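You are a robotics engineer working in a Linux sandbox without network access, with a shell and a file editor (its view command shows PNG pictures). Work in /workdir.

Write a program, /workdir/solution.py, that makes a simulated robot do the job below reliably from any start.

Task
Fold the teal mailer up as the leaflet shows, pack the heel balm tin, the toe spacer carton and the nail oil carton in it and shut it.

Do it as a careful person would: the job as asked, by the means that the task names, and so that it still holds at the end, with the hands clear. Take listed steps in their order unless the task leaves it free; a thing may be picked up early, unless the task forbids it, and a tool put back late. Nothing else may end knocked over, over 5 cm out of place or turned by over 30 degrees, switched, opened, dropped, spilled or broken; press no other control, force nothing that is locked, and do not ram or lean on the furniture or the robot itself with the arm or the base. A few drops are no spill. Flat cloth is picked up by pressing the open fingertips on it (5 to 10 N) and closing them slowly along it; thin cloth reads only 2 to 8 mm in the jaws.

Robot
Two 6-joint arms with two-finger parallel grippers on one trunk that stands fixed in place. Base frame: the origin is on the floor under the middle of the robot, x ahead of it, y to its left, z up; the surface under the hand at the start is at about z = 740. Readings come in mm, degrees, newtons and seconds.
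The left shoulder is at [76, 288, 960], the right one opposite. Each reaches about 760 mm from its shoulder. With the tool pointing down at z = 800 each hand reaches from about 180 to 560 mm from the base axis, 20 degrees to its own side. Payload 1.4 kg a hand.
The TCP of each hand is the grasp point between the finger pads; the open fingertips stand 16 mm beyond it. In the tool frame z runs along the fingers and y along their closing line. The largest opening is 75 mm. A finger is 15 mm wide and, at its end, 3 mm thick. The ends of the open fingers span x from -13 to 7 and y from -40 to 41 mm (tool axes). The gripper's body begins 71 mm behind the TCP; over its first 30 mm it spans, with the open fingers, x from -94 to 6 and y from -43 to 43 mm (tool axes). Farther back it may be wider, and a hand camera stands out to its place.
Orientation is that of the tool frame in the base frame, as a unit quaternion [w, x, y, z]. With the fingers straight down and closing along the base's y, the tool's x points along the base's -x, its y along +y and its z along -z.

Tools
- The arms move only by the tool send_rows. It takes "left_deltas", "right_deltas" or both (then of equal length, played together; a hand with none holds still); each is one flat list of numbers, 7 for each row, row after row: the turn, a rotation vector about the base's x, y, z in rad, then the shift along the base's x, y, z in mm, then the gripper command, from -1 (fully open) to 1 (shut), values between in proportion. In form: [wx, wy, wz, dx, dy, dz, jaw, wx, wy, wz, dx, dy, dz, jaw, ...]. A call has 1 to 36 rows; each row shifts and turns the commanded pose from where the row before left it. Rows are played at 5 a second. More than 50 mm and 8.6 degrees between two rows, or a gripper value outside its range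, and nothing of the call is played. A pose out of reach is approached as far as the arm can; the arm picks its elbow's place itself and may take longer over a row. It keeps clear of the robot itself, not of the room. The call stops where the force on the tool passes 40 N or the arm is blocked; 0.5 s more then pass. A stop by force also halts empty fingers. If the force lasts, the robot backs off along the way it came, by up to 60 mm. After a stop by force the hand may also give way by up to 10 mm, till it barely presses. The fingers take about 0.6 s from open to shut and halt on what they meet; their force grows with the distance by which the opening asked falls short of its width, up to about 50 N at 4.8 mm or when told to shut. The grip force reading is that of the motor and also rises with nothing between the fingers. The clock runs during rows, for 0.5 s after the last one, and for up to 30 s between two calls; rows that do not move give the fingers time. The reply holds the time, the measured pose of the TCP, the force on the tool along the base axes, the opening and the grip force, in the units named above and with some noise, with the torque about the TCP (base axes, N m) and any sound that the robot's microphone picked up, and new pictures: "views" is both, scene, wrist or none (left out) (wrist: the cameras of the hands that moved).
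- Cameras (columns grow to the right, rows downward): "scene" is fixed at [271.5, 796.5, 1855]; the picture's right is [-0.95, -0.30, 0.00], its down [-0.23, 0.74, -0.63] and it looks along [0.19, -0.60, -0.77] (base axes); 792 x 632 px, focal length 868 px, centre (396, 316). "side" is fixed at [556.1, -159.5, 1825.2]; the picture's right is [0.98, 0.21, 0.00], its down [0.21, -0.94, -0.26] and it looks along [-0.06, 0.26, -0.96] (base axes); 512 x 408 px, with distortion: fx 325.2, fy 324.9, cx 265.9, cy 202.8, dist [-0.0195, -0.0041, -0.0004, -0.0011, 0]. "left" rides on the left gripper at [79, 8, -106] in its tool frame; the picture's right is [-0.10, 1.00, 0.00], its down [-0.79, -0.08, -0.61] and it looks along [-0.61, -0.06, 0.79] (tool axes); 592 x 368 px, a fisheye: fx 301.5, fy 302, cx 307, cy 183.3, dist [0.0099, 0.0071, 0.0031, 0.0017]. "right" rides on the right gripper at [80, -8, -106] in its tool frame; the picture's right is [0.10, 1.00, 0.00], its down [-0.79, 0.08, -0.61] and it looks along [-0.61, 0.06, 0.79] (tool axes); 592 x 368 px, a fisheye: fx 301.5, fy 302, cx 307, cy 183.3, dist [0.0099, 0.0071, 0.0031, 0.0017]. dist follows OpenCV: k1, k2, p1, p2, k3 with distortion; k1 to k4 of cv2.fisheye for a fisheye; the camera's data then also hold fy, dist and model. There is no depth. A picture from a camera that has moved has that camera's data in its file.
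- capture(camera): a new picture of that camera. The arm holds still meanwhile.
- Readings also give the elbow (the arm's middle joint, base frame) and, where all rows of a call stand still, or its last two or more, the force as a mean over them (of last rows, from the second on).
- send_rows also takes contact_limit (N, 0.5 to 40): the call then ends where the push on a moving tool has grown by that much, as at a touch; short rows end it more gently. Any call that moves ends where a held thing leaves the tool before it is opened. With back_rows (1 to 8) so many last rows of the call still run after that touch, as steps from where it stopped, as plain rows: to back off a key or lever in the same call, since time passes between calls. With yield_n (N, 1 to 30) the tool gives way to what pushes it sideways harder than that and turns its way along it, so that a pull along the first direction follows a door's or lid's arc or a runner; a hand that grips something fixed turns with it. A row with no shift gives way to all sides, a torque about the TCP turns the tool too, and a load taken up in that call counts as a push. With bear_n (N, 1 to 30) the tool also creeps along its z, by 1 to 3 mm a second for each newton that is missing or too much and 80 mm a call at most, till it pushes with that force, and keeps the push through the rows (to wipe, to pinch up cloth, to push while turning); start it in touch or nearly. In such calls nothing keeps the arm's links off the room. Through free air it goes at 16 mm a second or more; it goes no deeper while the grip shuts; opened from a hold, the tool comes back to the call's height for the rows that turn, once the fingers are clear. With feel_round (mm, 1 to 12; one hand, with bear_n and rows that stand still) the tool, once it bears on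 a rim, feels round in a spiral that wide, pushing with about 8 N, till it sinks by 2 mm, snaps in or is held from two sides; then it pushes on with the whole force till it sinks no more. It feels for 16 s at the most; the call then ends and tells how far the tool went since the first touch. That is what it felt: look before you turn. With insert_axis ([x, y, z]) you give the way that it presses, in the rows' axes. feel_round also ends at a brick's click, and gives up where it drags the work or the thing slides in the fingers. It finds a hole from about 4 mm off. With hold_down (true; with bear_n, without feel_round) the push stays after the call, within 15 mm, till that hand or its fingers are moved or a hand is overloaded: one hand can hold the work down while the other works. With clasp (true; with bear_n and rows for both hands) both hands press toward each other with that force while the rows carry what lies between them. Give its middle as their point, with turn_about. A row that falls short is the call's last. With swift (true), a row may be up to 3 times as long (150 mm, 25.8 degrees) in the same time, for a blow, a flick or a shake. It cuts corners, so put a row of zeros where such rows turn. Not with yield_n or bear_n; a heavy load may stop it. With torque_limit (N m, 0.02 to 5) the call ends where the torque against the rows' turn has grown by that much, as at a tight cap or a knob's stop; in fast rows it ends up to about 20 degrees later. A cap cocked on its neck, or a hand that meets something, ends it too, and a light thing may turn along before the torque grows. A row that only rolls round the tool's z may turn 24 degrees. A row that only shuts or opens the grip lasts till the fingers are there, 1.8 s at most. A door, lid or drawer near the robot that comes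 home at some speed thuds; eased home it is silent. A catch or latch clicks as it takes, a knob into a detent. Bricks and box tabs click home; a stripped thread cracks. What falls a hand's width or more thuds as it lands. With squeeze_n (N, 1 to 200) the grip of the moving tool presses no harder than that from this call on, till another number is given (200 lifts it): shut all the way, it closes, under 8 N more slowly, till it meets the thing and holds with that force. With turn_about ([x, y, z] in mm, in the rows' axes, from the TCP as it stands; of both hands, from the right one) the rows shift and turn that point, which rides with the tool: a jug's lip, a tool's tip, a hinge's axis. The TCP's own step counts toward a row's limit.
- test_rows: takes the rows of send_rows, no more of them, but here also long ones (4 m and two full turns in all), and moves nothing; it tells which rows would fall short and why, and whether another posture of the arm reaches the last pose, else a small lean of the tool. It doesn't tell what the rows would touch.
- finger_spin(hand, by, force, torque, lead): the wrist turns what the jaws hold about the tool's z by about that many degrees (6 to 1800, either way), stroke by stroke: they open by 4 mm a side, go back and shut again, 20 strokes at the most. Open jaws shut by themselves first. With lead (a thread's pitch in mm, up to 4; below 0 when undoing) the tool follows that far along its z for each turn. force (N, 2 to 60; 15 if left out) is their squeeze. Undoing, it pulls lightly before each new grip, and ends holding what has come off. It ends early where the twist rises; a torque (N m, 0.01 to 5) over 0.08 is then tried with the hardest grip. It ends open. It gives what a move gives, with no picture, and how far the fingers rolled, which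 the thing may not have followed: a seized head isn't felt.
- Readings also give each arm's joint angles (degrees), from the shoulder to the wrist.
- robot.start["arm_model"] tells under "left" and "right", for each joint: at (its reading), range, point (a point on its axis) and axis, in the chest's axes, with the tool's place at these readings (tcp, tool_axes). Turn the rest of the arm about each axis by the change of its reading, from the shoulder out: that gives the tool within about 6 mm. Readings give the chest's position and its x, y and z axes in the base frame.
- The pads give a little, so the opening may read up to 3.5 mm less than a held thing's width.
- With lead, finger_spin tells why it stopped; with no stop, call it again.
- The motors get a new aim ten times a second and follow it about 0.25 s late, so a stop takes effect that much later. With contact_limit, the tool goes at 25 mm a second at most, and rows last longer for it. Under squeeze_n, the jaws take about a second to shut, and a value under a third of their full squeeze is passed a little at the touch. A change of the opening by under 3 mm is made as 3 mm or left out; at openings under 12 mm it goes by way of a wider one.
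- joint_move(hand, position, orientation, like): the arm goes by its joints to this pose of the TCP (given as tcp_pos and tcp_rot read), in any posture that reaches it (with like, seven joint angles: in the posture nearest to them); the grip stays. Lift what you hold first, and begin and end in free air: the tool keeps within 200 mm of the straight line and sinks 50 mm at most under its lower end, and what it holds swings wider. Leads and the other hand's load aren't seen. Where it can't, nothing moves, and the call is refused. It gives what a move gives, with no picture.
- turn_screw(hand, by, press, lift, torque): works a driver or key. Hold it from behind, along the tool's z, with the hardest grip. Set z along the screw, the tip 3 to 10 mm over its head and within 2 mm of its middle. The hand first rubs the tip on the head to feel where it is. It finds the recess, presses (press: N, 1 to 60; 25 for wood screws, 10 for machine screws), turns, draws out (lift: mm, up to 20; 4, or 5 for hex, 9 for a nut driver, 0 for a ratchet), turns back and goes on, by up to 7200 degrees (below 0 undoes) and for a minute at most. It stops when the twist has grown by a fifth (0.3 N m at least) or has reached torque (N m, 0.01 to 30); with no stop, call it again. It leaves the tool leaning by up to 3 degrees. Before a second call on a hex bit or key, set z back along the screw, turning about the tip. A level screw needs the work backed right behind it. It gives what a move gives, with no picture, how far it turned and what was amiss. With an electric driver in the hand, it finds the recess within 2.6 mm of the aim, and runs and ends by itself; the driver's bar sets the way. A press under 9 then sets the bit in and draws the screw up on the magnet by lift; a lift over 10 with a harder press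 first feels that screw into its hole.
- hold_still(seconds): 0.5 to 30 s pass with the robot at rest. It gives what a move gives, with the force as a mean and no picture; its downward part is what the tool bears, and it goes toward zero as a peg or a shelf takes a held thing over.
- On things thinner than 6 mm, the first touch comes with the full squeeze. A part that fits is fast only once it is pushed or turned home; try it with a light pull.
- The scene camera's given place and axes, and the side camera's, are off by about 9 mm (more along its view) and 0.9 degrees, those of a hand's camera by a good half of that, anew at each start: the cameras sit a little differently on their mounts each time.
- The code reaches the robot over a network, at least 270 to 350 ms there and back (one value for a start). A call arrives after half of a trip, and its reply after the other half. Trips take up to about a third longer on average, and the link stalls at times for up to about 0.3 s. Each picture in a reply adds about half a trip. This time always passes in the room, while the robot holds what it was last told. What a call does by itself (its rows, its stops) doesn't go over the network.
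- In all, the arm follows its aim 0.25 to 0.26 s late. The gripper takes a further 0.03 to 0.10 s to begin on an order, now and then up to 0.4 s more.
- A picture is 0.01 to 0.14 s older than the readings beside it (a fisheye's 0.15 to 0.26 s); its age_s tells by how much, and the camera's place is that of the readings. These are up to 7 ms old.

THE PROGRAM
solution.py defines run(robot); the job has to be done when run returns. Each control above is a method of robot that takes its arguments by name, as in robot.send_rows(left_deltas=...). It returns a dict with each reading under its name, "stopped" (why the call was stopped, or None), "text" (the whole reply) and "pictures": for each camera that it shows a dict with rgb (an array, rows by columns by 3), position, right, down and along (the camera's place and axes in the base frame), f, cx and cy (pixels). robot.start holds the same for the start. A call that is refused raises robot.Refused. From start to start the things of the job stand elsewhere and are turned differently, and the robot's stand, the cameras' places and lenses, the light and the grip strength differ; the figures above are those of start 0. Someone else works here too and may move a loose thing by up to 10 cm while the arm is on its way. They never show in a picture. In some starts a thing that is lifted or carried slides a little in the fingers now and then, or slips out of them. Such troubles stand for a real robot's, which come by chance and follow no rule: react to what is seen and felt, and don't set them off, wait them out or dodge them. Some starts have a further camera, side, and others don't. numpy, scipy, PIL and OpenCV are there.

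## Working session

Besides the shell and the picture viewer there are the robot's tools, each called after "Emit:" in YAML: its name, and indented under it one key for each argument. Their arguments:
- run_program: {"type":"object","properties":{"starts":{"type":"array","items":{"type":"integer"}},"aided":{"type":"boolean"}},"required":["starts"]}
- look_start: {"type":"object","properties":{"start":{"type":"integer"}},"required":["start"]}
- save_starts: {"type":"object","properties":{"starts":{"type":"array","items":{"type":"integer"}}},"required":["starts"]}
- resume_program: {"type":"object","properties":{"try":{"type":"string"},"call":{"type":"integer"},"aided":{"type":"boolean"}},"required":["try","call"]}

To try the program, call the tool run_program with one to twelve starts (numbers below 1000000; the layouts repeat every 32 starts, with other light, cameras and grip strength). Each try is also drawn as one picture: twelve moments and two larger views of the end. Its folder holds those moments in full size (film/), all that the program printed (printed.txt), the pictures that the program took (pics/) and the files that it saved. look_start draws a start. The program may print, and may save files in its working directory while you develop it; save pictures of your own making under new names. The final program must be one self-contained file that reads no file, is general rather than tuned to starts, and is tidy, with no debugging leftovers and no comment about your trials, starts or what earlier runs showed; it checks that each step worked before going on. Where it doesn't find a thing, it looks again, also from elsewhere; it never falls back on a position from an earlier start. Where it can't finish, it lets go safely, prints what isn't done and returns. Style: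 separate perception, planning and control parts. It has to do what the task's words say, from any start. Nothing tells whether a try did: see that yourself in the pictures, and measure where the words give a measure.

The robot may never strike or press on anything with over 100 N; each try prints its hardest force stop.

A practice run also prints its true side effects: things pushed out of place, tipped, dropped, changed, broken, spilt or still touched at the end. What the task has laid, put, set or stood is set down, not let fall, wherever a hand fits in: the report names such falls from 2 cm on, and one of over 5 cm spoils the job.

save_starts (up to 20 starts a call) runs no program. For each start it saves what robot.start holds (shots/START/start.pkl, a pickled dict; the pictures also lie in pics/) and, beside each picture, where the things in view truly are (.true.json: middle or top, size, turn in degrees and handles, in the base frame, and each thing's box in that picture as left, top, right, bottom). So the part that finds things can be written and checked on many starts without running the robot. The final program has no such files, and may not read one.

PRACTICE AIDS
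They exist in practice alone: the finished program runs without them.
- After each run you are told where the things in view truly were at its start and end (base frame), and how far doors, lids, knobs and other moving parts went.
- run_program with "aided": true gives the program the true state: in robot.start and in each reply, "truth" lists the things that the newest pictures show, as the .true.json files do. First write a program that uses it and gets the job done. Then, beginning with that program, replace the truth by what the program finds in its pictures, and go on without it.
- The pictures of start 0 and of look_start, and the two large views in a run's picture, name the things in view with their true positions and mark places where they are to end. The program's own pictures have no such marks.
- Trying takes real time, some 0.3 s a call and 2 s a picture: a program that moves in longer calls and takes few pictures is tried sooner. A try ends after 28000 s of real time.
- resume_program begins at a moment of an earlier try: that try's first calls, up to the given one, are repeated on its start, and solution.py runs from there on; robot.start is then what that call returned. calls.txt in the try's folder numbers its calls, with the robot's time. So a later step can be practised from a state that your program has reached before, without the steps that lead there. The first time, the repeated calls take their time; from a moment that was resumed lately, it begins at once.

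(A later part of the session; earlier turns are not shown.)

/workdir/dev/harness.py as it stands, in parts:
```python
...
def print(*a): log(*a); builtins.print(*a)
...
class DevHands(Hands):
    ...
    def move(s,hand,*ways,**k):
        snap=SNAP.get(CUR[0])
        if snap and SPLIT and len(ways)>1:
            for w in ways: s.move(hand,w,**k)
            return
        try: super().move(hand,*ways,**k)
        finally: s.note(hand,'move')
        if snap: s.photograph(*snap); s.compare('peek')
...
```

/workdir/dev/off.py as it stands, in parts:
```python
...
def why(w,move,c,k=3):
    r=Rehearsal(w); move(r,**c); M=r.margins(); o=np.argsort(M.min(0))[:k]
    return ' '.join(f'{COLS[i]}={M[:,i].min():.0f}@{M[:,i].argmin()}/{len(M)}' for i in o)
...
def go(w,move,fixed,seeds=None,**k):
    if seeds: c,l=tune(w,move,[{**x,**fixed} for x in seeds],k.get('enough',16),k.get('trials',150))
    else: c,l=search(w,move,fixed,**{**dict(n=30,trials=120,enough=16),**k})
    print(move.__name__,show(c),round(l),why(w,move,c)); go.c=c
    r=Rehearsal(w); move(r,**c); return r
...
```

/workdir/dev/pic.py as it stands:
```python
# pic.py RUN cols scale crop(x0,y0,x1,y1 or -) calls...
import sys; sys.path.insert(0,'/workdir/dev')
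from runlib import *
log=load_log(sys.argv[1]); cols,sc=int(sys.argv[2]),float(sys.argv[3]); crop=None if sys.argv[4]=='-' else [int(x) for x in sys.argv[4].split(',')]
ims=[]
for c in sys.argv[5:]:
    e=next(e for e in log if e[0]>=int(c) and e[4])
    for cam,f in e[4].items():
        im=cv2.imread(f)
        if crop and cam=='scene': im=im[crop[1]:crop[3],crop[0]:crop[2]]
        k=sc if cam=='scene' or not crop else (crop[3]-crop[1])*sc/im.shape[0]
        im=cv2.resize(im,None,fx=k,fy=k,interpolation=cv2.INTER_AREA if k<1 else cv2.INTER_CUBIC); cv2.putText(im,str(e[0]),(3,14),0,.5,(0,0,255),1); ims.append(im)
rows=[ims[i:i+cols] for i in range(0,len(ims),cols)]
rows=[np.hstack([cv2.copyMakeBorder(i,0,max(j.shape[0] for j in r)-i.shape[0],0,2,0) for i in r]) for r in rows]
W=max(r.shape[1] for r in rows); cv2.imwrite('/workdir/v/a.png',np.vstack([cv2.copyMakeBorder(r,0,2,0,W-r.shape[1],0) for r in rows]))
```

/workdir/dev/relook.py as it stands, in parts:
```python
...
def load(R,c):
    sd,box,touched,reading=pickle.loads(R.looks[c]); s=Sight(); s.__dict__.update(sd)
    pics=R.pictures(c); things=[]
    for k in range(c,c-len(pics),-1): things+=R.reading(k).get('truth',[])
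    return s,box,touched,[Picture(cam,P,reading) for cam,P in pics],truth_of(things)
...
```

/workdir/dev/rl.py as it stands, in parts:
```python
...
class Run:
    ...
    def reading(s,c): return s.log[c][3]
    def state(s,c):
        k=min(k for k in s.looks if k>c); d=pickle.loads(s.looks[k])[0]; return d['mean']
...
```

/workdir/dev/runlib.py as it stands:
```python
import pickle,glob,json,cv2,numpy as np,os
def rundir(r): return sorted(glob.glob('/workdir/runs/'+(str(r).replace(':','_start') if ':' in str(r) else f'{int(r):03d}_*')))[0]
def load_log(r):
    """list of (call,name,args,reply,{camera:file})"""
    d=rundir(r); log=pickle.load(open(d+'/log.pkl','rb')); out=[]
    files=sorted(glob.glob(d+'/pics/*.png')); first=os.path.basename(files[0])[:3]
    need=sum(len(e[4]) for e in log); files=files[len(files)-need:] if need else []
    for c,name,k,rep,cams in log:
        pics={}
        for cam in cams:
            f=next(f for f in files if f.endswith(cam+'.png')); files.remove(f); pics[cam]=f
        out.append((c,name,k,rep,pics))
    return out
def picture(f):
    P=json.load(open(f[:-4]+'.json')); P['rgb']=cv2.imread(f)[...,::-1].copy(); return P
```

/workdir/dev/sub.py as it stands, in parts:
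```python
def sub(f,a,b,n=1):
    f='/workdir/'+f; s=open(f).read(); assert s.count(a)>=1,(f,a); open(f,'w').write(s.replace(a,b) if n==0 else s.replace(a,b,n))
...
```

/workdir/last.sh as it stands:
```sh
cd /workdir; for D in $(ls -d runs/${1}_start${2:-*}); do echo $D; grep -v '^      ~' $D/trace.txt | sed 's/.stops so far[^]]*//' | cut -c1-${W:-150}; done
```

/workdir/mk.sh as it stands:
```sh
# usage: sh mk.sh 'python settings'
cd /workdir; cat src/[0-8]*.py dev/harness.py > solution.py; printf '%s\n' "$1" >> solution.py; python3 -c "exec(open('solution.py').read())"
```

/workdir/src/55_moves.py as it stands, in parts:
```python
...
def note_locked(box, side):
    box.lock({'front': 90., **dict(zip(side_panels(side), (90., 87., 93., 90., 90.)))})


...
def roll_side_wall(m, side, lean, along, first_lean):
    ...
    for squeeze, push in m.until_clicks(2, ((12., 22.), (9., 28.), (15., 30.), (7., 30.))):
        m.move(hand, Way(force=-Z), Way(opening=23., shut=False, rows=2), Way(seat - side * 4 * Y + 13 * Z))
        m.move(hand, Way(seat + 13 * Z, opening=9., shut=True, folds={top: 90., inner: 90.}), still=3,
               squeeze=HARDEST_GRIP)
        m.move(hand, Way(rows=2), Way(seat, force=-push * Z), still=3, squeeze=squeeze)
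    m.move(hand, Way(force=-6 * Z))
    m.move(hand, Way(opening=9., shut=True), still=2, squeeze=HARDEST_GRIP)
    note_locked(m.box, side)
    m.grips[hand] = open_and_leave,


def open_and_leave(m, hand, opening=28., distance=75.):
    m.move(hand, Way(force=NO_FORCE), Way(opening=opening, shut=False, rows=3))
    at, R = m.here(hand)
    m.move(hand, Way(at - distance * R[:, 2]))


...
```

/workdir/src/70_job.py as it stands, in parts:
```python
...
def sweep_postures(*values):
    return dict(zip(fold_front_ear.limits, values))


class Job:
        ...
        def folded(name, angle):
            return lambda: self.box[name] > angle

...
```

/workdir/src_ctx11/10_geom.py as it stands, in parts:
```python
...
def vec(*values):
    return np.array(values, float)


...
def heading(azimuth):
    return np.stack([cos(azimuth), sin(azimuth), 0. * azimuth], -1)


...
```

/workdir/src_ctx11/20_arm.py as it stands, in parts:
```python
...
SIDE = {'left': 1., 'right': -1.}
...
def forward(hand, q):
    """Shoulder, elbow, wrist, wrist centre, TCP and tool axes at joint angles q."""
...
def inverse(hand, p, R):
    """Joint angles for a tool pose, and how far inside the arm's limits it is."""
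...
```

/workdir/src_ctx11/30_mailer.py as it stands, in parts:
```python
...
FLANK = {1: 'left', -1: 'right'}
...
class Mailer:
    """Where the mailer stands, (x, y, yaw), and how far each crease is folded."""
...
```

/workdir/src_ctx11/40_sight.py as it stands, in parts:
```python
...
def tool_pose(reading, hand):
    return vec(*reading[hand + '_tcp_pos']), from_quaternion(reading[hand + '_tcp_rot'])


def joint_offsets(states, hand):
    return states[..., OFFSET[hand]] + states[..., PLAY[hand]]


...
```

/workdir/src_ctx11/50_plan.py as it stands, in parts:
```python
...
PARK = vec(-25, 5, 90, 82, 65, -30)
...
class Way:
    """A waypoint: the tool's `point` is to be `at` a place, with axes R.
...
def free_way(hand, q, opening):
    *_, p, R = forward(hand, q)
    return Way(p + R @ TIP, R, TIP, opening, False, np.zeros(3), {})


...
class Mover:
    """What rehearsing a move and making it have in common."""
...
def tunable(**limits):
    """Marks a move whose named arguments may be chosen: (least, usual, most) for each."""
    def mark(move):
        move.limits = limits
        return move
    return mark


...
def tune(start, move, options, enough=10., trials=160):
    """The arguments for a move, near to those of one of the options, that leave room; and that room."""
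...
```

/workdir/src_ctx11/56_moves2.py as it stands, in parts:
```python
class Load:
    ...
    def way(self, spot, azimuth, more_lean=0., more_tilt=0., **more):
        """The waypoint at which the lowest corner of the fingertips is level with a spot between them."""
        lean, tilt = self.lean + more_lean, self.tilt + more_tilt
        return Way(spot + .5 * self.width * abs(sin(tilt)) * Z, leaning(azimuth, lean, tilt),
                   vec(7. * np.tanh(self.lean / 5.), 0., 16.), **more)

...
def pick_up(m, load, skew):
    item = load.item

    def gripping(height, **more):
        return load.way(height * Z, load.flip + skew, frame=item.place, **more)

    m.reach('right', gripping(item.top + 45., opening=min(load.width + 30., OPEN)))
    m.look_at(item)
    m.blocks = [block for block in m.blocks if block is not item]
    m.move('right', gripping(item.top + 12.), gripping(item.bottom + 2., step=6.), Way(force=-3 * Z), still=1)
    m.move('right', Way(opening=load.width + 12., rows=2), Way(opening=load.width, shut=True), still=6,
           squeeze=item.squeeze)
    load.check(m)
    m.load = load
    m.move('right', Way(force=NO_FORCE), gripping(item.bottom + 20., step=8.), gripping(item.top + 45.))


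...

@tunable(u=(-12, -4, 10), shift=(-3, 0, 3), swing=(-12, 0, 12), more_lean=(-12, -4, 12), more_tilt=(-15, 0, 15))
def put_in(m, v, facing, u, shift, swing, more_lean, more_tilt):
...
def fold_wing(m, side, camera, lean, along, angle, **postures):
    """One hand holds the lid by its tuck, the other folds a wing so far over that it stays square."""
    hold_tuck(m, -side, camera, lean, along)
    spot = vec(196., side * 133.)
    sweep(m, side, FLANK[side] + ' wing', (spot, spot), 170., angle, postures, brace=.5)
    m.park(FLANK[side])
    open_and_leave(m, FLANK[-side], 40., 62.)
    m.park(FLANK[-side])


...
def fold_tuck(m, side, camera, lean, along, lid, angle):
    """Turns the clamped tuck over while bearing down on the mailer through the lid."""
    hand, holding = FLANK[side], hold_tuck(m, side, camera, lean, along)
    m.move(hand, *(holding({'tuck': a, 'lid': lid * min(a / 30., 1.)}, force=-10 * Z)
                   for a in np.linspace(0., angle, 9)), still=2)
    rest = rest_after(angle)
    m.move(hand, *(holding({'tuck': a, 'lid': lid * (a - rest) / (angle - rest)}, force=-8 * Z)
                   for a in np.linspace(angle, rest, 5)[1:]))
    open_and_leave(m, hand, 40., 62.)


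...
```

```bash
cd /workdir && grep -h -A12 -B3 '# pack the toe spacer carton @267' runs/053_start7/trace.txt | grep -v TEXT | cut -c1-150; for s in 1 2 3 6 9 22; do W=120 sh last.sh 053 $s | grep -v TEXT | sed -n '/# pack the toe/,/spot/p' | head -8; done; sh mk.sh "RESUME=('053_start7',267); FROM='pack the toe'; SNAP={None:('scene',)}; SPLIT=True; MAXTRY=1"
```

```text
      ~264 move r at [-36 -105 71] short [6 -9 0] w 8.8
   [267] look lr 0.89 moved[-5 8 -0] [396 96 3] err [-1 -2 -0]  
# pack the toe spacer carton @267 t=611 real=1500
      ~268 move l at [-25 100 79] short [5 -2 6] w 27.8
      ~269 move l at [-83 103 127] short [1 5 0] w 27.8
      ~270 travel l at [-54 271 271] short [-1 -1 2] w 27.8
      ~271 move r at [-32 -111 71] short [-1 -6 0] w 27.5
      ~272 move r at [-88 -111 120] short [3 -7 2] w 27.5
# pack the toe spacer carton @262 t=611 real=1489
 = slide Rbox=15@0/9 right [400 85 3]
   [266] look lr 0.82 moved[-3 10 -1] [403 99 3] err [-6 -4 -1]  TILT 1
# pack the toe spacer carton @266 t=619 real=1513
   [276] look lr 0.84 moved[6 -39 11] [408 59 14] err [-6 -3 -1]  
# pack the toe spacer carton @276 t=637 real=1553
 = carry Rik=11@0/25 lean=10 along=0 tilt=13 left camera=1 [400 85 3]
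   [279] look l 0.93 [409 59 14] err [-6 -2 -1]  
# pack the toe spacer carton @281 t=637 real=1514
 = slide Rbox=15@0/9 right [400 85 3]
   [285] look lr 0.86 [400 87 4] err [-3 -8 -1]  
# pack the toe spacer carton @285 t=645 real=1544
   [295] look lr 0.90 moved[5 7 1] [402 93 5] err [-0 -7 -1]  
# pack the toe spacer carton @295 t=663 real=1587
   [295] spot True toe  [432 -170 96] top 25 q 0.54 true [438 -162 756] 101.0 tilt 0
# pack the toe spacer carton @230 t=540 real=1315
 = slide Rblk=13@8/9 right [400 105 3]
   [234] look lr 0.94 [401 108 2] err [-6 2 0]  
# pack the toe spacer carton @234 t=546 real=1339
   [243] look lr 0.93 [401 105 2] err [-7 4 0]  
# pack the toe spacer carton @243 t=563 real=1373
   [243] spot True toe  [335 -91 -95] top 25 q 0.36 true [342 -93 756] -95.0 tilt 0
# pack the toe spacer carton @253 t=588 real=1405
# pack the toe spacer carton @268 t=645 real=1513
 = slide Rtab=17@1/9 right [400 85 3]
   [272] look lr 0.94 moved[-6 8 -0] [396 91 3] err [-2 2 -0]  
# pack the toe spacer carton @272 t=653 real=1541
   [281] look lr 0.91 moved[4 -23 8] [400 67 10] err [-3 3 0]  
# pack the toe spacer carton @281 t=670 real=1580
 = carry Rik=12@0/25 lean=10 along=0 tilt=13 left camera=1 [400 85 3]
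   [284] look l 0.92 [400 67 10] err [-2 3 -0]  
# pack the toe spacer carton @259 t=588 real=1467
 = slide Rtab=19@1/9 right [400 85 3]
   [263] look lr 0.88 moved[-3 -7 -2] [397 86 3] err [-1 -8 -2] LT=80(+7) LI=101(-8) 
# pack the toe spacer carton @263 t=596 real=1499
   [273] look lr 0.92 [397 90 6] err [0 -7 -2] LT=80(+7) 
# pack the toe spacer carton @273 t=615 real=1540
   [273] spot True toe  [513 -329 63] top 25 q 0.52 true [524 -320 756] 65.0 tilt 0
# pack the toe spacer carton @239 t=578 real=1406
   [248] look lr 0.97 [421 70 1] err [-12 3 1]  
# pack the toe spacer carton @248 t=599 real=1450
   [248] spot True toe  [671 -157 71] top 25 q 0.54 true [683 -160 756] 71.0 tilt 0
```

Emit:
resume_program:
  try: "053_start7"
  call: 267
  aided: true

```text
start 7: the program ran to its end; ended at 636 s after 21 calls; force stops 0; side effects: none; picture: runs/058_start7/film.png
truly, at the start (base frame, mm): teal mailer middle [374.0, 121.0, 741.0], turned -104.0 degrees; heel balm tin middle [421.0, -224.0, 756.0], turned -153.0 degrees; teal mailer inside top [378.0, 120.0, 743.0], turned -104.0 degrees; toe spacer carton middle [464.0, -293.0, 756.0], turned -148.0 degrees; nail oil carton middle [504.0, -356.0, 757.0], turned -143.0 degrees; teal mailer right front ear middle [255.0, 19.0, 741.0], turned to -0.0 degrees (shut 90.0, open 0.0); teal mailer front wall middle [284.0, 143.0, 741.0], turned to 0.0 degrees (shut 90.0, open 0.0); teal mailer right outer wall middle [342.0, -10.0, 741.0], turned to 0.0 degrees (shut 90.0, open 0.0); teal mailer right wall top middle [334.0, -44.0, 741.0], turned to 0.0 degrees (shut 90.0, open 0.0); teal mailer right inner wall middle [326.0, -77.0, 741.0], turned to 0.0 degrees (shut 90.0, open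 0.0); teal mailer right back ear middle [433.0, -24.0, 741.0], turned to 0.0 degrees (shut 90.0, open 0.0); teal mailer back wall middle [465.0, 99.0, 741.0], turned to -0.0 degrees (shut 90.0, open 0.0); teal mailer left front ear middle [315.0, 267.0, 741.0], turned to -0.0 degrees (shut 90.0, open 0.0); teal mailer left outer wall middle [406.0, 252.0, 741.0], turned to 0.0 degrees (shut 90.0, open 0.0); teal mailer left wall top middle [414.0, 286.0, 741.0], turned to 0.0 degrees (shut 90.0, open 0.0); teal mailer right lid wing middle [527.0, -35.0, 741.0], turned to 0.0 degrees (shut 90.0, open 0.0)
truly, at the end (base frame, mm): teal mailer middle [405.0, 64.0, 741.0], turned -77.0 degrees; heel balm tin middle [421.0, -224.0, 756.0], turned -153.0 degrees; teal mailer inside top [409.0, 65.0, 743.0], turned -77.0 degrees; toe spacer carton middle [464.0, -293.0, 756.0], turned -148.0 degrees; nail oil carton middle [504.0, -356.0, 757.0], turned -143.0 degrees; teal mailer left lid wing middle [456.0, 194.0, 863.0], turned to 1.1 degrees (shut 90.0, open 0.0); teal mailer left wall top middle [383.0, 162.0, 805.0], turned to 89.7 degrees (shut 90.0, open 0.0); order board middle [463.0, -290.0, 744.0], turned -148.0 degrees; teal mailer left outer wall middle [382.0, 165.0, 773.0], turned to 89.6 degrees (shut 90.0, open 0.0); teal mailer left front ear middle [350.0, 155.0, 772.0], turned to 89.5 degrees (shut 90.0, open 0.0); teal mailer left inner wall middle [384.0, 158.0, 774.0], turned to 89.6 degrees (shut 90.0, open 0.0); teal mailer left back ear middle [417.0, 170.0, 772.0], turned to 89.5 degrees (shut 90.0, open 0.0); teal mailer tuck flap middle [505.0, 87.0, 947.0], turned to -1.0 degrees (shut 90.0, open 0.0); teal mailer lid middle [482.0, 81.0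, 862.0], turned to -14.4 degrees (shut 90.0, open 0.0); teal mailer right wall top middle [427.0, -33.0, 805.0], turned to 89.4 degrees (shut 90.0, open 0.0); teal mailer front wall middle [345.0, 51.0, 773.0], turned to 89.1 degrees (shut 90.0, open 0.0)
truly, parts that move: teal mailer right front ear turns from 90 (shut) to 0 (open) degrees: -0 at the start, -13.6 to 171.5 on the way, 89.5 at the end; teal mailer front wall turns from 90 (shut) to 0 (open) degrees: 0 at the start, 0 to 144.4 on the way, 89.1 at the end; teal mailer right outer wall turns from 90 (shut) to 0 (open) degrees: 0 at the start, 0 to 90.4 on the way, 89.6 at the end; teal mailer right wall top turns from 90 (shut) to 0 (open) degrees: 0 at the start, 0 to 98 on the way, 89.4 at the end; teal mailer right inner wall turns from 90 (shut) to 0 (open) degrees: 0 at the start, 0 to 111.4 on the way, 90 at the end; teal mailer right back ear turns from 90 (shut) to 0 (open) degrees: 0 at the start, -66.8 to 151.5 on the way, 89.5 at the end; teal mailer back wall turns from 90 (shut) to 0 (open) degrees: -0 at the start, -0.1 to 158.9 on the way, 89 at the end; teal mailer left front ear turns from 90 (shut) to 0 (open) degrees: -0 at the start, -13.6 to 171.5 on the way, 89.5 at the end
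stopped
wall 12:51:46 12:52:49 calls 288 time 634.6 real 63
```

```bash
cd /workdir && cat runs/058_start7/trace.txt | grep -v 'TEXT.*stops so far: 1.\]' | cut -c1-150
```

```text
   [270] look lr 0.90 [396 96 3] err [-1 -2 0]  
# pack the toe spacer carton @270 t=611 real=7
      ~271 move l at [-25 99 79] short [4 -3 7] w 9.0
   [272] peek [397 96 3] err [-2 -3 0]  TILT 1
      ~273 move l at [-25 99 79] short [5 -2 5] w 27.5
   [274] peek [398 95 4] err [-4 -2 -1]  TILT 1
      ~275 move l at [-83 103 127] short [-0 5 0] w 27.5
   [276] peek [399 95 4] err [-4 -2 -1]  TILT 1
      ~277 travel l at [-54 271 271] short [-1 -0 2] w 27.5
      ~278 move r at [-32 -111 71] short [0 -7 0] w 8.5
   [279] peek [401 94 4] err [-6 -1 -1]  TILT 2
      ~280 move r at [-32 -111 71] short [-1 -7 1] w 27.8
   [281] peek [401 93 4] err [-6 0 -0]  
      ~282 move r at [-89 -111 120] short [3 -7 2] w 27.8
   [283] peek [401 93 4] err [-6 0 -0]  
      ~285 travel r at [-92 -450 271] short [-6 -4 -1] w 27.8
   [288] look lr 0.87 moved[10 -30 9] [405 64 13] err [-1 -1 -1]  
stopped
wall 12:51:46 12:52:49 calls 288 time 634.6 real 63
```

```bash
cd /workdir && python3 - <<'EOF'
exec(open('dev/sub.py').read())
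f='src/55_moves.py'
sub(f,"m.grips[hand] = open_and_leave,\n","m.grips[hand] = open_and_leave, 30., 65., 40.\n")
sub(f,"def open_and_leave(m, hand, opening=28., distance=75.):","def open_and_leave(m, hand, opening=40., back=62., up=0.):")
sub(f,"    m.move(hand, Way(at - distance * R[:, 2]))","    m.move(hand, Way(at + up * Z - back * R[:, 2]))")
f='src/56_moves2.py'
sub(f,"open_and_leave(m, FLANK[-side], 40., 62.)","open_and_leave(m, FLANK[-side])")
sub(f,"open_and_leave(m, hand, 40., 62.)","open_and_leave(m, hand)")
sub(f,"""    item = load.item

    def gripping(height, **more):
        return load.way(height * Z, load.flip + skew, frame=item.place, **more)
""","""    \"\"\"Takes a carton off its middle, so that it will lie farther back in the mailer than the fingers can go.\"\"\"
    item = load.item
    spot = 9. * (not item.round) * heading(load.flip)

    def gripping(height, **more):
        return load.way(spot + height * Z, load.flip + skew, frame=item.place, **more)
""")
sub(f,"@tunable(u=(-12, -4, 10), shift","@tunable(u=(-9, -4, 2), shift")
EOF
cat > dev/x_lidmap.py <<'EOF'
import os; os.environ['OPENBLAS_NUM_THREADS']='1'
exec(open('/workdir/dev/off.py').read())
def boxed(pl,lid,**more):
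    b=Mailer(vec(*pl)); b['back']=89; b['lid']=lid
    for s in (1,-1): note_locked(b,s)
    return Mover(b.folded(more.get('f',{})),{h:free_way(h,PARK,40.) for h in SIDE},[])
for pl in eval(sys.argv[1]):
    out=[]
    for side in (1,-1):
        m=boxed(pl[:3],pl[3],f={'left wing':90*(side<0)})
        postures = sweep_postures(*{1: (3, 33, 220, -53, -15, 249), -1: (-1, 46, 144, -53, 27, 257)}[side])
        c,r=tune(m,fold_wing,[dict(postures,side=side,camera=-side,angle=169.)],trials=100); out.append(why(m,fold_wing,c,1)+f" {c['lean']:.0f},{c['along']:.0f}")
    m=boxed(pl[:3],pl[3],f={'left wing':90,'right wing':90})
    c,r=tune(m,fold_tuck,[dict(side=-1,camera=-1,angle=115.)],trials=100); out.append(why(m,fold_tuck,c,1))
    m=boxed(pl[:3],pl[3],f={'left wing':90,'right wing':90,'tuck':60})
    c,r=tune(m,lead_tuck_in,[dict(side=-1,camera=-1)],trials=100); out.append(why(m,lead_tuck_in,c,1))
    print(pl,' | '.join(out),flush=True)
EOF
(python3 dev/x_lidmap.py "[(400,85,3,0),(400,85,3,-12),(400,85,3,8),(380,85,3,0),(380,85,3,-12),(420,85,3,0),(420,85,3,-12),(400,55,3,0)]" > v/o1 &  python3 dev/x_lidmap.py "[(400,115,3,0),(400,145,3,0),(400,85,10,0),(400,85,-4,0),(400,85,-10,0),(407,64,12,0),(407,64,12,-14),(365,85,0,0)]" > v/o2; wait; cat v/o1 v/o2)
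```

```text
(400, 85, 3, 0) Lik=12@0/30 50,52 | Rik=12@0/33 50,52 | Lik=12@0/25 | Lik=12@0/26
(400, 85, 3, -12) Lik=12@0/31 65,51 | Lik=-6@0/32 59,40 | Rik=-6@0/26 | Lik=12@0/27
(400, 85, 3, 8) Lik=12@0/30 50,52 | Rik=12@0/33 50,52 | Lik=12@0/25 | Lik=12@0/26
(380, 85, 3, 0) Lik=12@0/30 50,52 | Rik=12@0/33 50,52 | Rik=11@15/25 | Lik=12@0/26
(380, 85, 3, -12) Rik=10@0/31 59,56 | Lik=-1@0/31 58,43 | Rik=5@0/26 | Lik=12@0/27
(420, 85, 3, 0) Lik=12@0/30 50,52 | Rik=12@0/33 50,52 | Lik=12@0/25 | Lbox=10@15/26
(420, 85, 3, -12) Rik=-6@0/31 65,51 | Lik=-12@0/43 63,36 | Rik=-24@0/26 | Lbox=10@16/27
(400, 55, 3, 0) Lik=12@0/30 50,52 | Rik=12@0/33 50,52 | Rik=8@15/25 | Lik=12@0/26
(400, 115, 3, 0) Lik=12@0/30 50,52 | Rik=12@0/33 50,52 | Lik=12@0/25 | Lik=12@0/26
(400, 145, 3, 0) Lik=12@0/30 51,53 | Lik=6@0/41 46,41 | Lik=12@0/25 | Lik=11@8/26
(400, 85, 10, 0) Lik=12@0/30 57,53 | Rbox=11@10/33 50,52 | Lik=12@0/25 | Lik=12@0/26
(400, 85, -4, 0) Lik=12@0/30 51,53 | Lik=6@0/41 48,43 | Lik=12@0/25 | Lbox=9@15/26
(400, 85, -10, 0) Lbox=11@11/30 49,60 | Lik=-9@0/30 42,25 | Lik=12@0/25 | Lbox=3@17/26
(407, 64, 12, 0) Rik=10@29/30 61,46 | Rik=12@0/42 47,56 | Rik=7@0/25 | Lik=12@0/26
(407, 64, 12, -14) Rik=-60@0/32 65,28 | Rik=12@0/43 50,56 | Rik=-68@0/26 | Lik=12@0/28
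(365, 85, 0, 0) Lik=12@0/30 50,52 | Rik=11@18/33 50,52 | Rik=7@15/25 | Rtrunk=2@15/27
```

```bash
cd /workdir && W=170 sh last.sh 053 3 | grep -v 'TEXT [0-9]* \[\]' | sed -n '/# pack the toe spacer carton @243/,/# pack the nail/p'; W=170 sh last.sh 053 6 | grep -v 'TEXT [0-9]* \[\]' | sed -n '/# pack the nail/,/# pack the heel/p';  W=170 sh last.sh 053 22 | grep -v 'TEXT [0-9]* \[\]' | grep -B5 -A3 'has moved'; cat runs/053_start3/printed.txt | tail -5; ls runs/053_start3
```

```text
# pack the toe spacer carton @243 t=563 real=1373
   [243] spot True toe  [335 -91 -95] top 25 q 0.36 true [342 -93 756] -95.0 tilt 0
   board [283 -77 -4] q 0.44 [339 -92 744] -95.0
 = pack Rbox=5@17/22 lean=36 tilt=2 skew=0 u=-4 shift=0 swing=-3 more_lean=-4 more_tilt=7 flip=0 facing=180 v=-53 
   [245] look_at toe  [338 -88 -94] top 25 q 0.59 true [342 -93 756] -95.0 tilt 0
   TEXT 248 ['stopped in row 6 (right hand): the held thing left the tool; the commanded pose is now the measured one']
pack the toe spacer carton: the right arm was stopped: stopped in row 6 (right hand): the held thing left the tool; the commanded pose is now the measured one
   [253] look lr 0.94 [401 105 2] err [-7 4 0]  
# pack the toe spacer carton @253 t=588 real=1405
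   [253] spot True toe  [331 -87 -92] top 25 q 0.37 true [339 -89 756] -93.0 tilt 0
   board [284 -77 -5] q 0.47 [339 -92 744] -95.0
 = pack Rbox=6@17/22 lean=30 tilt=-0 skew=-0 u=-4 shift=1 swing=-0 more_lean=-4 more_tilt=10 flip=0 facing=180 v=-53 
   [255] look_at toe  [335 -84 -92] top 25 q 0.59 true [339 -89 756] -93.0 tilt 0
   [261] look r 0.90 [401 105 2] err [-7 3 1]  
   [267] look lr 0.94 [401 105 2] err [-6 4 0]  
   [267] spot True toe  [399 54 -175] top 20 q 0.37 true [397 50 751] -177.0 tilt 0
   [270] look lr 0.94 [401 105 2] err [-6 4 0]  
# pack the nail oil carton @270 t=623 real=1463
# pack the nail oil carton @311 t=731 real=1683
   [311] spot True nail [556 -51 -53] top 26 q 0.46 true [556 -55 757] -53.0 tilt 0
   board [488 -95 32] q 0.61
 = pack Rbox=-11@2/22 lean=29 tilt=7 skew=-6 u=-4 shift=0 swing=2 more_lean=-2 more_tilt=-4 flip=0 facing=180 v=53 
   [313] look_at nail [554 -49 -53] top 26 q 0.56 true [556 -55 757] -53.0 tilt 0
   [320] look r 0.93 moved[-14 22 -1] [384 105 2] err [-2 5 0] ba=91(-1) 
pack the nail oil carton: the mailer has moved
   [325] look lr 0.94 [384 105 2] err [-1 5 0]  
# pack the nail oil carton @325 t=772 real=1748
 = put_in Rbox=11@6/11 u=-8 shift=-2 swing=3 more_lean=-2 more_tilt=-15 facing=180 v=53 
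   [328] look r 0.91 [384 105 2] err [-1 5 0]  
   [334] look lr 0.94 [384 105 2] err [-1 5 0]  
   [334] spot True nail [371 157 -175] top 21 q 0.49 true [371 152 752] -176.0 tilt 0
   [337] look lr 0.95 [384 105 2] err [-1 5 0]  
# pack the heel balm tin @337 t=793 real=1787
# pack the heel balm tin @292 t=699 real=1598
   [292] spot True heel [743 -183 -61] top 25 q 0.50 true [755 -188 756] 65.0 tilt 0
   board [669 -156 161] q 0.44
 = pack Rblk=2@17/22 lean=49 tilt=-7 skew=0 u=-3 shift=1 swing=2 more_lean=-10 more_tilt=-1 flip=240 facing=-135 v=2 
   [294] look_at heel [765 -208 -61] top 25 q 0.57 true [755 -188 756] 65.0 tilt 0
pack the heel balm tin: the heel balm tin has moved
   [299] look lr 0.95 [421 70 1] err [-11 4 0]  
# pack the heel balm tin @299 t=718 real=1631
   [299] spot True heel [744 -182 -145] top 25 q 0.50 true [755 -188 756] 65.0 tilt 0
   board [667 -161 162] q 0.45
 = pack Rik=-1@0/22 lean=49 tilt=-5 skew=-0 u=-1 shift=0 swing=2 more_lean=-9 more_tilt=-4 flip=330 facing=-135 v=2 
   [302] look_at heel [773 -211 -145] top 25 q 0.54 true [755 -188 756] 65.0 tilt 0
pack the heel balm tin: the heel balm tin has moved
   [307] look lr 0.96 [421 70 1] err [-11 4 0]  
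# pack the heel balm tin @307 t=738 real=1656
   [307] spot True heel [744 -182 -41] top 25 q 0.51 true [755 -188 756] 65.0 tilt 0
shut the lid: the lid stops 11 mm short
shut the lid: the lid stops 9 mm short
shut the lid: the lid stops 9 mm short
stopped
wall 11:24:25 12:02:06 calls 486 time 1068.4 real 2261
calls.txt
film
film.png
log.pkl
looks.pkl
marks.pkl
pics
printed.txt
solution.py
trace.txt
```

```bash
cd /workdir && sed -n 1,54p src/20_arm.py; python3 - <<'EOF'
exec(open('dev/rl.py').read())
R=Run('053:22')
for c in (293,301):
    r=R.reading(c); p,Rm=tool_pose(r,'right'); q,mg=inverse('right',p,Rm); print(c,p,q,mg,forward('right',q)[4],r['right_joint angles'], joint_offsets(R.state(c),'right'))
EOF
grep -A22 'heel balm tin @307' runs/053_start22/trace.txt | cut -c1-150
```

```text
# ======================================================================
# Model of the robot
# ======================================================================

SIDE = {'left': 1., 'right': -1.}
OTHER = {'left': 'right', 'right': 'left'}
JOINT_LOW = vec(-148, -88, 2, -88, 2, -118)
JOINT_HIGH = vec(173, 118, 175, 88, 178, 118)
JOINT_STIFFNESS = vec(1.25, 1.25, 1.5, .35, .23, .2)     # N m per degree
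UPPER_ARM, FOREARM, WRIST_LINK, ELBOW_BEND = 264., 252.3, 73.9, 13.76
WRIST_TO_TCP = vec(44., 0., 166.3)
TIP, PALM = vec(0., 0., 16.), vec(6., 0., -71.)
OPEN = 75.


def shoulder(hand):
    return vec(60., 300. * SIDE[hand], 960.)


def forward(hand, q):
    """Shoulder, elbow, wrist, wrist centre, TCP and tool axes at joint angles q."""
    s = SIDE[hand]
    q = np.moveaxis(np.asarray(q, float), -1, 0)
    swing = rz(-s * q[0])
    start = shoulder(hand) + 20. * swing[..., 0]
    elbow = start + UPPER_ARM * (swing @ ry(q[1]))[..., 2]
    wrist = elbow + FOREARM * (swing @ ry(q[1] + q[2] - ELBOW_BEND))[..., 2]
    pitched = swing @ ry(q[1] + q[2] + q[3])
    centre = wrist + WRIST_LINK * pitched[..., 2]
    R = pitched @ rx(s * (90. - q[4])) @ rz(-s * q[5])
    return start, elbow, wrist, centre, centre + R @ WRIST_TO_TCP, R


def inverse(hand, p, R):
    """Joint angles for a tool pose, and how far inside the arm's limits it is."""
    s = SIDE[hand]
    d = p - R @ WRIST_TO_TCP - shoulder(hand)
    swing = np.degrees(np.arctan2(d[..., 1], d[..., 0]))
    M = rz(-swing) @ R
    pitch = (np.degrees(np.arctan2(M[..., 0, 2], M[..., 2, 2])) + 30.) % 360. - 30.
    yaw = np.degrees(np.arcsin(np.clip(-M[..., 1, 2], -1., 1.)))
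    N = rx(-yaw) @ ry(-pitch) @ M
    roll = np.degrees(np.arctan2(N[..., 1, 0], N[..., 0, 0]))
    out = np.hypot(d[..., 0], d[..., 1]) - 20. - WRIST_LINK * sin(pitch)
    up = d[..., 2] - WRIST_LINK * cos(pitch)
    span = np.hypot(out, up)
    fold = (span ** 2 - UPPER_ARM ** 2 - FOREARM ** 2) / (2 * UPPER_ARM * FOREARM)
    elbow = np.degrees(np.arccos(np.clip(fold, -1., 1.)))
    lift = np.degrees(np.arctan2(out, up)
                      - np.arctan2(FOREARM * sin(elbow), UPPER_ARM + FOREARM * cos(elbow)))
    q = np.stack([-s * swing, lift, elbow + ELBOW_BEND, pitch - lift - elbow - ELBOW_BEND,
                  90. - s * yaw, -s * roll], -1)
    margin = np.minimum(q - JOINT_LOW, JOINT_HIGH - q).min(-1)
    return q, np.minimum(margin, 0.5 * (UPPER_ARM + FOREARM - span))
293 [ 744.2 -176.6  843.9] [10.5 77.4 25.  24.8 94.  11.5] 1.2380880656236286 [ 744.2 -176.6  843.9] [10.5, 77.2, 0.0, 25.3, 24.7, 94.0, 11.5] [-0.3  0.6 -0.7  2.8 -1.1  1. ]
301 [ 742.3 -180.3  837.4] [ 9.9 79.5 21.4 27.5 91.1  5.4] 0.578553203146555 [ 742.3 -180.3  837.4] [9.9, 80.0, 0.0, 20.2, 28.2, 91.2, 5.4] [-0.3  0.6 -0.7  2.7 -1.1  0.9]
# pack the heel balm tin @307 t=738 real=1656
   [307] spot True heel [744 -182 -41] top 25 q 0.51 true [755 -188 756] 65.0 tilt 0
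   board [667 -161 162] q 0.45
 = pack Rik=-1@0/23 lean=49 tilt=5 skew=-1 u=1 shift=0 swing=-1 more_lean=-11 more_tilt=-8 flip=240 facing=-135 v=2 
      ~308 travel r at [328 -264 72] short [3 -5 2] w 75.0
   [309] look_at heel [766 -193 -41] top 25 q 0.56 true [755 -188 756] 65.0 tilt 0
      ~310 move r at [350 -276 12] short [12 6 -3] w 75.0
      ~311 move r at [350 -276 12] short [14 -3 0] w 48.4
      ~312 move r at [350 -276 72] short [21 13 12] w 48.4
      ~314 travel r at [1 3 99] short [-1 -1 3] w 48.4
   [316] look r 0.85 [421 70 1] err [-9 3 1]  
      ~317 move r at [1 3 6] short [-3 -1 -2] w 48.4
      ~318 move r at [1 3 99] short [-4 -1 -0] w 57.7
      ~319 travel r at [-97 -432 271] short [-1 3 2] w 57.7
   [322] look lr 0.96 [420 71 1] err [-12 4 0]  
   [322] spot True heel [413 79 21] top 20 q 0.60 true [426 77 752] 88.0 tilt 0
   [325] look lr 0.96 [420 71 1] err [-12 4 0]  
# bend the left wing @325 t=782 real=1726
 = fold_wing Rik=2@0/31 lean=65 along=49 first_u=-0 first_v=33 first_camera=223 last_u=-54 last_v=-16 last_camera=249 side=1 camera=-1 
      ~327 travel r at [111 -105 233] short [-1 -5 3] w 51.7
   [329] look r 0.60 [420 71 1] err [-12 4 0]  
      ~330 move r at [105 -49 208] short [0 3 -1] w 2.0
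      ~331 move r at [66 -49 214] short [-8 4 1] w 2.0
```

```bash
cd /workdir && cat src/40_sight.py
```

```text
# ======================================================================
# Perception: pictures, and the mailer's edges in them
# ======================================================================

# What is estimated: each camera's error on its mount (shift, turn), each arm's lasting and
# passing joint offsets, the mailer's place and its crease angles.
MOUNT = {'scene': slice(0, 6), 'left': slice(6, 12), 'right': slice(12, 18)}
OFFSET = {'left': slice(18, 24), 'right': slice(24, 30)}
PLAY = {'left': slice(30, 36), 'right': slice(36, 42)}
PLACE, ANGLES = slice(42, 45), slice(45, 45 + len(PANELS))
OUTLINE, CUT, FOLD = range(3)


class Picture:
    """A picture, white-balanced, with the lens and the given pose of its camera."""

    def __init__(self, camera, data, reading):
        self.camera = camera
        U, _, V = np.linalg.svd(np.c_[data['right'], data['down'], data['along']])
        self.R, self.p = U @ V, vec(*data['position'])
        self.focal = vec(data['f'], data.get('fy', data['f']))
        self.centre = vec(data['cx'], data['cy']) - .5
        self.fisheye = data['dist'] if data.get('model') == 'fisheye' else None
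        self.joints = {hand: inverse(hand, *tool_pose(reading, hand))[0] for hand in SIDE}
        self.openings = {hand: reading[hand + '_width'] for hand in SIDE}
        rgb = cv2.GaussianBlur(data['rgb'].astype('f'), (0, 0), .7)
        high, low = rgb.max(2), rgb.min(2)
        grey = (low > 70.) & (high < 250.) & (low > .74 * high)
        if grey.sum() > 1000:
            white = np.median(rgb[grey] / rgb[grey].mean(1, keepdims=True), 0)
            rgb /= white
        self.rgb = rgb
        red, green, blue = np.moveaxis(rgb, 2, 0)
        self.shades = np.dstack([(green + blue) / 2 - red, (green + blue) / 2, np.abs(green - blue)])
        self.hidden = np.zeros(rgb.shape[:2], 'f')

    def pose(self, states):
        """The camera's true axes and place according to (a stack of) states."""
        R, p = self.R, self.p
        if self.camera in SIDE:
            q = self.joints[self.camera]
            *_, p_read, R_read = forward(self.camera, q)
            *_, p_true, R_true = forward(self.camera, q + joint_offsets(states, self.camera))
            turn = R_true @ R_read.T
            R, p = turn @ R, p_true + turn @ (p - p_read)
        error = states[..., MOUNT[self.camera]]
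        return (R @ rx(error[..., 3]) @ ry(error[..., 4]) @ rz(error[..., 5]),
                p + apply(R, error[..., :3]))

    def project(self, states, points):
        """Column and row of points (..., n, 3) of the robot's frame."""
        R, p = self.pose(states)
        seen = (points - p[..., None, :]) @ R
        if self.fisheye is None:
            return seen[..., :2] / np.maximum(seen[..., 2:], 1.) * self.focal + self.centre
        off_axis = np.linalg.norm(seen[..., :2], axis=-1, keepdims=True) + 1e-9
        angle = np.arctan2(off_axis, seen[..., 2:])
        bent = angle * np.polyval([*self.fisheye[::-1], 1.], angle ** 2)
        return seen[..., :2] * bent / off_axis * self.focal + self.centre

    def sample(self, image, pixels, outside=0.):
        return cv2.remap(image, pixels.astype('f'), None, cv2.INTER_LINEAR,
                         borderMode=cv2.BORDER_CONSTANT, borderValue=outside)

    def mask_robot(self, state):
        """Marks the pixels in which the arms may be."""
        hidden = np.zeros(self.hidden.shape, np.uint8)
        for hand, q in self.joints.items():
            balls = arm_balls(hand, (q + joint_offsets(state, hand))[None], vec(self.openings[hand]))[0]
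            keep = IS_HAND | (hand != self.camera)
            R, p = self.pose(state)
            distances = np.linalg.norm(balls - p, axis=1)
            keep &= (balls - p) @ R[:, 2] > .3 * distances
            radii = self.focal[0] * (RADII + 2.) / distances + 2.
            for centre, radius in zip(self.project(state, balls)[keep], radii[keep]):
                cv2.circle(hidden, (int(centre[0] + .5), int(centre[1] + .5)), int(radius + .5), 1, -1)
        self.hidden = cv2.morphologyEx(hidden, cv2.MORPH_CLOSE, np.ones((9, 9), np.uint8)).astype('f')

    def behind_mailer(self, state, height):
        """The pixels in which the mailer hides whatever is lower than some height."""
        R, p = placed_frames(state)
        points = apply(R[EDGE_PANEL], EDGE_POINT) + p[EDGE_PANEL]
        pixels = np.clip(self.project(state, points), -2000., 2000.).astype(np.int32)
        high, mask = points[:, 2] > TABLE_Z + height, np.zeros(self.hidden.shape, np.uint8)
        for panel in np.unique(EDGE_PANEL[high]):
            cv2.fillPoly(mask, [pixels[high & (EDGE_PANEL == panel)]], 1)
        return mask


def tool_pose(reading, hand):
    return vec(*reading[hand + '_tcp_pos']), from_quaternion(reading[hand + '_tcp_rot'])


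def joint_offsets(states, hand):
    return states[..., OFFSET[hand]] + states[..., PLAY[hand]]


def ramp(value, low, high):
    return np.clip((value - low) / (high - low), 0., 1.)


def tealness(shades):
    chroma, brightness, hue_off = np.moveaxis(shades, -1, 0)
    return ramp((chroma - .7 * hue_off) / (brightness + 8.), .15, .35)


def border_samples(spacing=5.):
    """Points on the panels' borders: panel, point, outward normal, and the crease there (0: a cut)."""
    found = []
    for i, panel in enumerate(PANELS):
        for a, b, normal in zip(panel.corners, np.roll(panel.corners, -1, 0), BORDER_NORMALS[i]):
            count = int(np.linalg.norm(b - a) / spacing)
            for point in a + (b - a) * (np.arange(count)[:, None] + .5) / max(count, 1):
                if panel.name == 'front' and point[0] < -120. and abs(point[1]) < 13.:
                    continue        # the thumb notch
                beyond = (BORDER_NORMALS @ (point + .3 * normal) <= BORDER_OFFSETS).all(1)
                found.append((i, point, normal, max(i, int(np.argmax(beyond))) if beyond.any() else 0))
    return map(np.array, zip(*found))


EDGE_PANEL, EDGE_POINT, EDGE_NORMAL, EDGE_CREASE = border_samples()


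def placed_frames(states):
    """Rotation and shift of each panel in the robot's frame."""
    R, p = panel_frames(states[..., ANGLES])
    turn = rz(states[..., PLACE][..., None, 2])
    origin = states[..., None, PLACE] * (X + Y) + TABLE_Z * Z
    return turn @ R, apply(turn, p) + origin


def first_panel(frames, eye, points):
    """The panel that each ray from the eye through a point meets first (-1: none), and how far along."""
    R, p = frames
    start = apply(transposed(R), eye - p)
    ways = (points - eye) @ R
    along = (CARD / 2 * np.sign(start[:, 2:]) - start[:, 2:]) / (ways[..., 2] + 1e-9)
    hits = start[:, None] + along[..., None] * ways
    within = (hits @ transposed(BORDER_NORMALS) <= BORDER_OFFSETS[:, None] + .3).all(2)
    along = np.where(within & (along > 0.), along, np.inf)
    return np.where(np.isfinite(along.min(0)), along.argmin(0), -1), along.min(0)


class Edges:
    """The points of the mailer's edges that a picture should show in some state, and what it does show."""

    def __init__(self, picture, state):
        self.picture = picture
        frames = R, p = placed_frames(state)
        eye = picture.pose(state)[1]
        face = np.sign(((eye - p) * R[:, :, 2]).sum(1))[EDGE_PANEL]
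        bend = np.tan(np.radians(np.minimum(state[ANGLES][EDGE_CREASE], 90.) / 2))
        local = EDGE_POINT + CARD / 2 * face[:, None] * (Z - bend[:, None] * EDGE_NORMAL)
        points = apply(R[EDGE_PANEL], local) + p[EDGE_PANEL]
        pixels = picture.project(state, points)
        index = np.nonzero(picture.sample(picture.hidden, pixels[None], 1.)[0] < .1)[0]
        panel, points, pixels = EDGE_PANEL[index], points[index], pixels[index]

        outward = apply(R[panel], EDGE_NORMAL[index])
        lengthwise, ray = np.cross(R[panel, :, 2], outward), points - eye
        across = unit(np.cross(lengthwise, ray))
        across *= np.sign((across * outward).sum(1, keepdims=True))
        grain = np.linalg.norm(ray, axis=1) / picture.focal[0]
        (inner, _), (outer, depth), (farther, _) = (
            first_panel(frames, eye, points + across * step * grain[:, None]) for step in (-3.5, 3., 6.))
        cut_width = CARD * -(unit(ray) * outward).sum(1) / grain * (EDGE_CREASE[index] == 0)
        tilt = np.abs((R[panel, :, 2] * R[outer, :, 2]).sum(1))
        kind = np.select([(outer < 0) & (farther < 0), cut_width > 1., (outer >= 0) & (tilt < cos(35.))],
                         [OUTLINE, CUT, FOLD], -1)
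        tangent = picture.project(state, points + lengthwise) - pixels
        normal = unit(tangent[:, ::-1] * (1., -1.))
        normal *= np.sign((normal * (picture.project(state, points + across) - pixels)).sum(1, keepdims=True))
        keep = (inner == panel) & (kind >= 0) & ((depth > .97) | (EDGE_CREASE[index] > 0))
        self.panel, self.local, self.kind = panel[keep], local[index][keep], kind[keep]
        self.pixels, self.normal = pixels[keep], normal[keep]
        self.noise = np.hypot(.6, .8 / grain[keep])
        self.weight = np.minimum(np.linalg.norm(tangent[keep], axis=1) / 4., .25) * vec(1., .6, .5)[self.kind]

    def shifts(self, states, frames):
        """How far each point moves along its normal in each of a stack of states."""
        R, p = frames
        points = apply(R[:, self.panel], self.local) + p[:, self.panel]
        return ((self.picture.project(states, points) - self.pixels) * self.normal).sum(2)

    def candidates(self, reach):
        """Offsets along each normal at which there is an edge of the right kind, and their strengths."""
        n, half = len(reach), int(reach.max()) + 5
        steps = np.arange(-half, half + 1.)
        line = self.pixels[:, None] + steps[:, None] * self.normal[:, None]
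        aside = (self.normal[:, ::-1] * (1., -1.))[:, None]
        shades = sum(self.picture.sample(self.picture.shades, line + k * aside) for k in (-1.5, 0., 1.5)) / 3
        free = self.picture.sample(self.picture.hidden, line, 1.) < .1

        def at(values, offset):
            return values[:, 4 + offset:len(steps) - 4 + offset]

        teal, chroma, light = tealness(shades), shades[..., 0], np.log(shades[..., 1] + 6.)
        drop = (at(chroma, -1) - at(chroma, 1)) / np.maximum(at(chroma, -3), 15.)
        slope = np.where((self.kind == FOLD)[:, None], 2.5 * np.abs(at(light, 1) - at(light, -1)), drop)
        beyond = np.choose(self.kind[:, None], [1. - at(teal, 3), 1., at(teal, 3)])
        strength = (ramp(slope, .12, .4) * at(teal, -3) * beyond * at(free, -2) * at(free, 2))[:, 1:-1]
        before, here, after = slope[:, :-2], slope[:, 1:-1], slope[:, 2:]
        strength *= (here >= before) & (here > after) & (np.abs(steps[5:-5]) <= reach[:, None])
        offsets = steps[5:-5] + .5 * (after - before) / np.maximum(2 * here - before - after, 1e-3)
        best = np.argsort(-strength * (1. - .3 * np.abs(steps[5:-5]) / half), 1)[:, :4]
        rows = np.arange(n)[:, None]
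        return np.clip(offsets[rows, best], -half, half), strength[rows, best]


class Fit:
    """The state that best explains the edges in some pictures, given a mean and a root of its covariance."""

    def __init__(self, pictures, mean, root, start=None, spreads=(1., .4, .12, .04)):
        self.pictures, self.mean, self.root = pictures, mean, root
        self.z = np.zeros(root.shape[1]) if start is None else start
        self.information = np.eye(root.shape[1])
        self.random = np.random.default_rng(0)
        self.score, self.agreement = -np.inf, 0.
        for spread in spreads:
            self.improve(spread)

    @property
    def state(self):
        return self.mean + self.root @ self.z

    def improve(self, spread):
        """Searches along the normals, as far as this share of the uncertainty may take each point."""
        state = self.state
        self.edges = [e for e in (Edges(picture, state) for picture in self.pictures) if len(e.panel)]
        if not self.edges:
            return
        varied = state + .01 * self.root.T
        frames = placed_frames(varied)
        slopes = [100. * e.shifts(varied, frames).T for e in self.edges]
        doubts = [spread * np.linalg.norm(A, axis=1) for A in slopes]
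        found = [e.candidates(np.clip(3.5 * d + 3. * e.noise, 5., 110.)) for e, d in zip(self.edges, doubts)]
        A, doubt, offsets, strengths = map(np.concatenate, (slopes, doubts, *zip(*found)))
        noise, weight, kind = (np.concatenate([getattr(e, key) for e in self.edges])
                               for key in ('noise', 'weight', 'kind'))
        steps = self.random.normal(0., 1.2 * spread, (int(4 + 20 * spread), len(self.z)))
        steps[0] = 0.
        for share in (1., .6, .35, .2, .1, .05, .02, 0., 0.):
            width = np.hypot(1.5 * noise, share * doubt)
            misses = offsets - (steps @ A.T)[..., None]
            likeness = strengths * np.exp(-.5 * (misses / width[:, None]) ** 2)
            belief = likeness / (likeness.sum(2, keepdims=True) + .12)
            stiffness = weight / np.hypot(noise, share * doubt) ** 2
            information = np.eye(len(self.z)) + (A.T * (stiffness * belief.sum(2))[:, None]) @ A
            pull = (stiffness * (belief * offsets).sum(2)) @ A - self.z
            steps = np.linalg.solve(information, pull[..., None])[..., 0]
        match = likeness.max(2)
        scores = np.log(vec(.2, .5, .6)[kind] + 6. * match) @ weight - .5 * ((self.z + steps) ** 2).sum(1)
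        best = np.argmax(scores)
        self.z, self.score, self.information = self.z + steps[best], scores[best], information[best]
        outline = weight * (kind == OUTLINE)
        self.agreement = outline @ (match[best] > .2) / (outline.sum() + 1.)
        self.match = match[best]

    def covariance(self):
        return self.root @ np.linalg.solve(self.information, self.root.T)


def root_of(covariance):
    values, vectors = np.linalg.eigh(covariance)
    keep = values > 1e-4
    return vectors[:, keep] * np.sqrt(values[keep])
```

```bash
cd /workdir && grep -h '   board ' runs/053_start*/trace.txt | cut -c1-80 | paste - - - - | cut -c1-230; python3 dev/pic.py 053:3 2 0.9 - 241 243
```

```text
   board [429 -176 -77] q 0.64 [436 -173 744] 14.0	   board [425 -178 -78] q 0.64 [436 -173 744] 14.0	   board [426 -177 -257] q 0.62 [436 -173 744] 14.0	   board [427 -178 -257] q 0.65 [436 -173 744] 14.0
   board [438 -165 9] q 0.54 [441 -161 744] 100.0	   board [434 -171 8] q 0.50 [441 -161 744] 100.0	   board [435 -170 9] q 0.48 [441 -161 744] 100.0	   board [437 -171 10] q 0.50 [441 -161 744] 100.0
   board [675 -159 160] q 0.53	   board [673 -156 161] q 0.49	   board [672 -155 161] q 0.47	   board [675 -155 160] q 0.45
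   board [669 -156 161] q 0.44	   board [667 -161 162] q 0.45	   board [667 -161 162] q 0.45	   board [285 -82 -5] q 0.51 [339 -92 744] -95.0
   board [283 -77 -4] q 0.44 [339 -92 744] -95.0	   board [284 -77 -5] q 0.47 [339 -92 744] -95.0	   board [282 -75 -4] q 0.49 [340 -92 744] -95.0	   board [332 -78 -5] q 0.46 [340 -92 744] -95.0
   board [501 -168 -138] q 0.54 [505 -176 744] -49.0	   board [507 -153 -316] q 0.45 [505 -176 744] -49.0	   board [509 -152 -316] q 0.44 [505 -176 744] -49.0	   board [509 -152 -496] q 0.43 [505 -176 744] -49.0
   board [510 -152 -495] q 0.49 [505 -176 744] -49.0	   board [489 -95 31] q 0.61	   board [488 -95 32] q 0.61	   board [488 -95 32] q 0.61
   board [488 -94 -148] q 0.64	   board [462 -287 -238] q 0.59 [463 -290 744] -148.0	   board [461 -294 -58] q 0.61 [463 -290 744] -148.0	   board [461 -293 -58] q 0.56 [463 -290 744] -148.0
   board [464 -293 -58] q 0.58 [463 -290 744] -148.0	   board [522 -318 154] q 0.64 [526 -321 744] 65.0	   board [514 -330 -27] q 0.58 [526 -321 744] 65.0	   board [515 -329 -207] q 0.51 [526 -321 744] 65.0
   board [516 -329 -206] q 0.50 [526 -321 744] 64.0			
```

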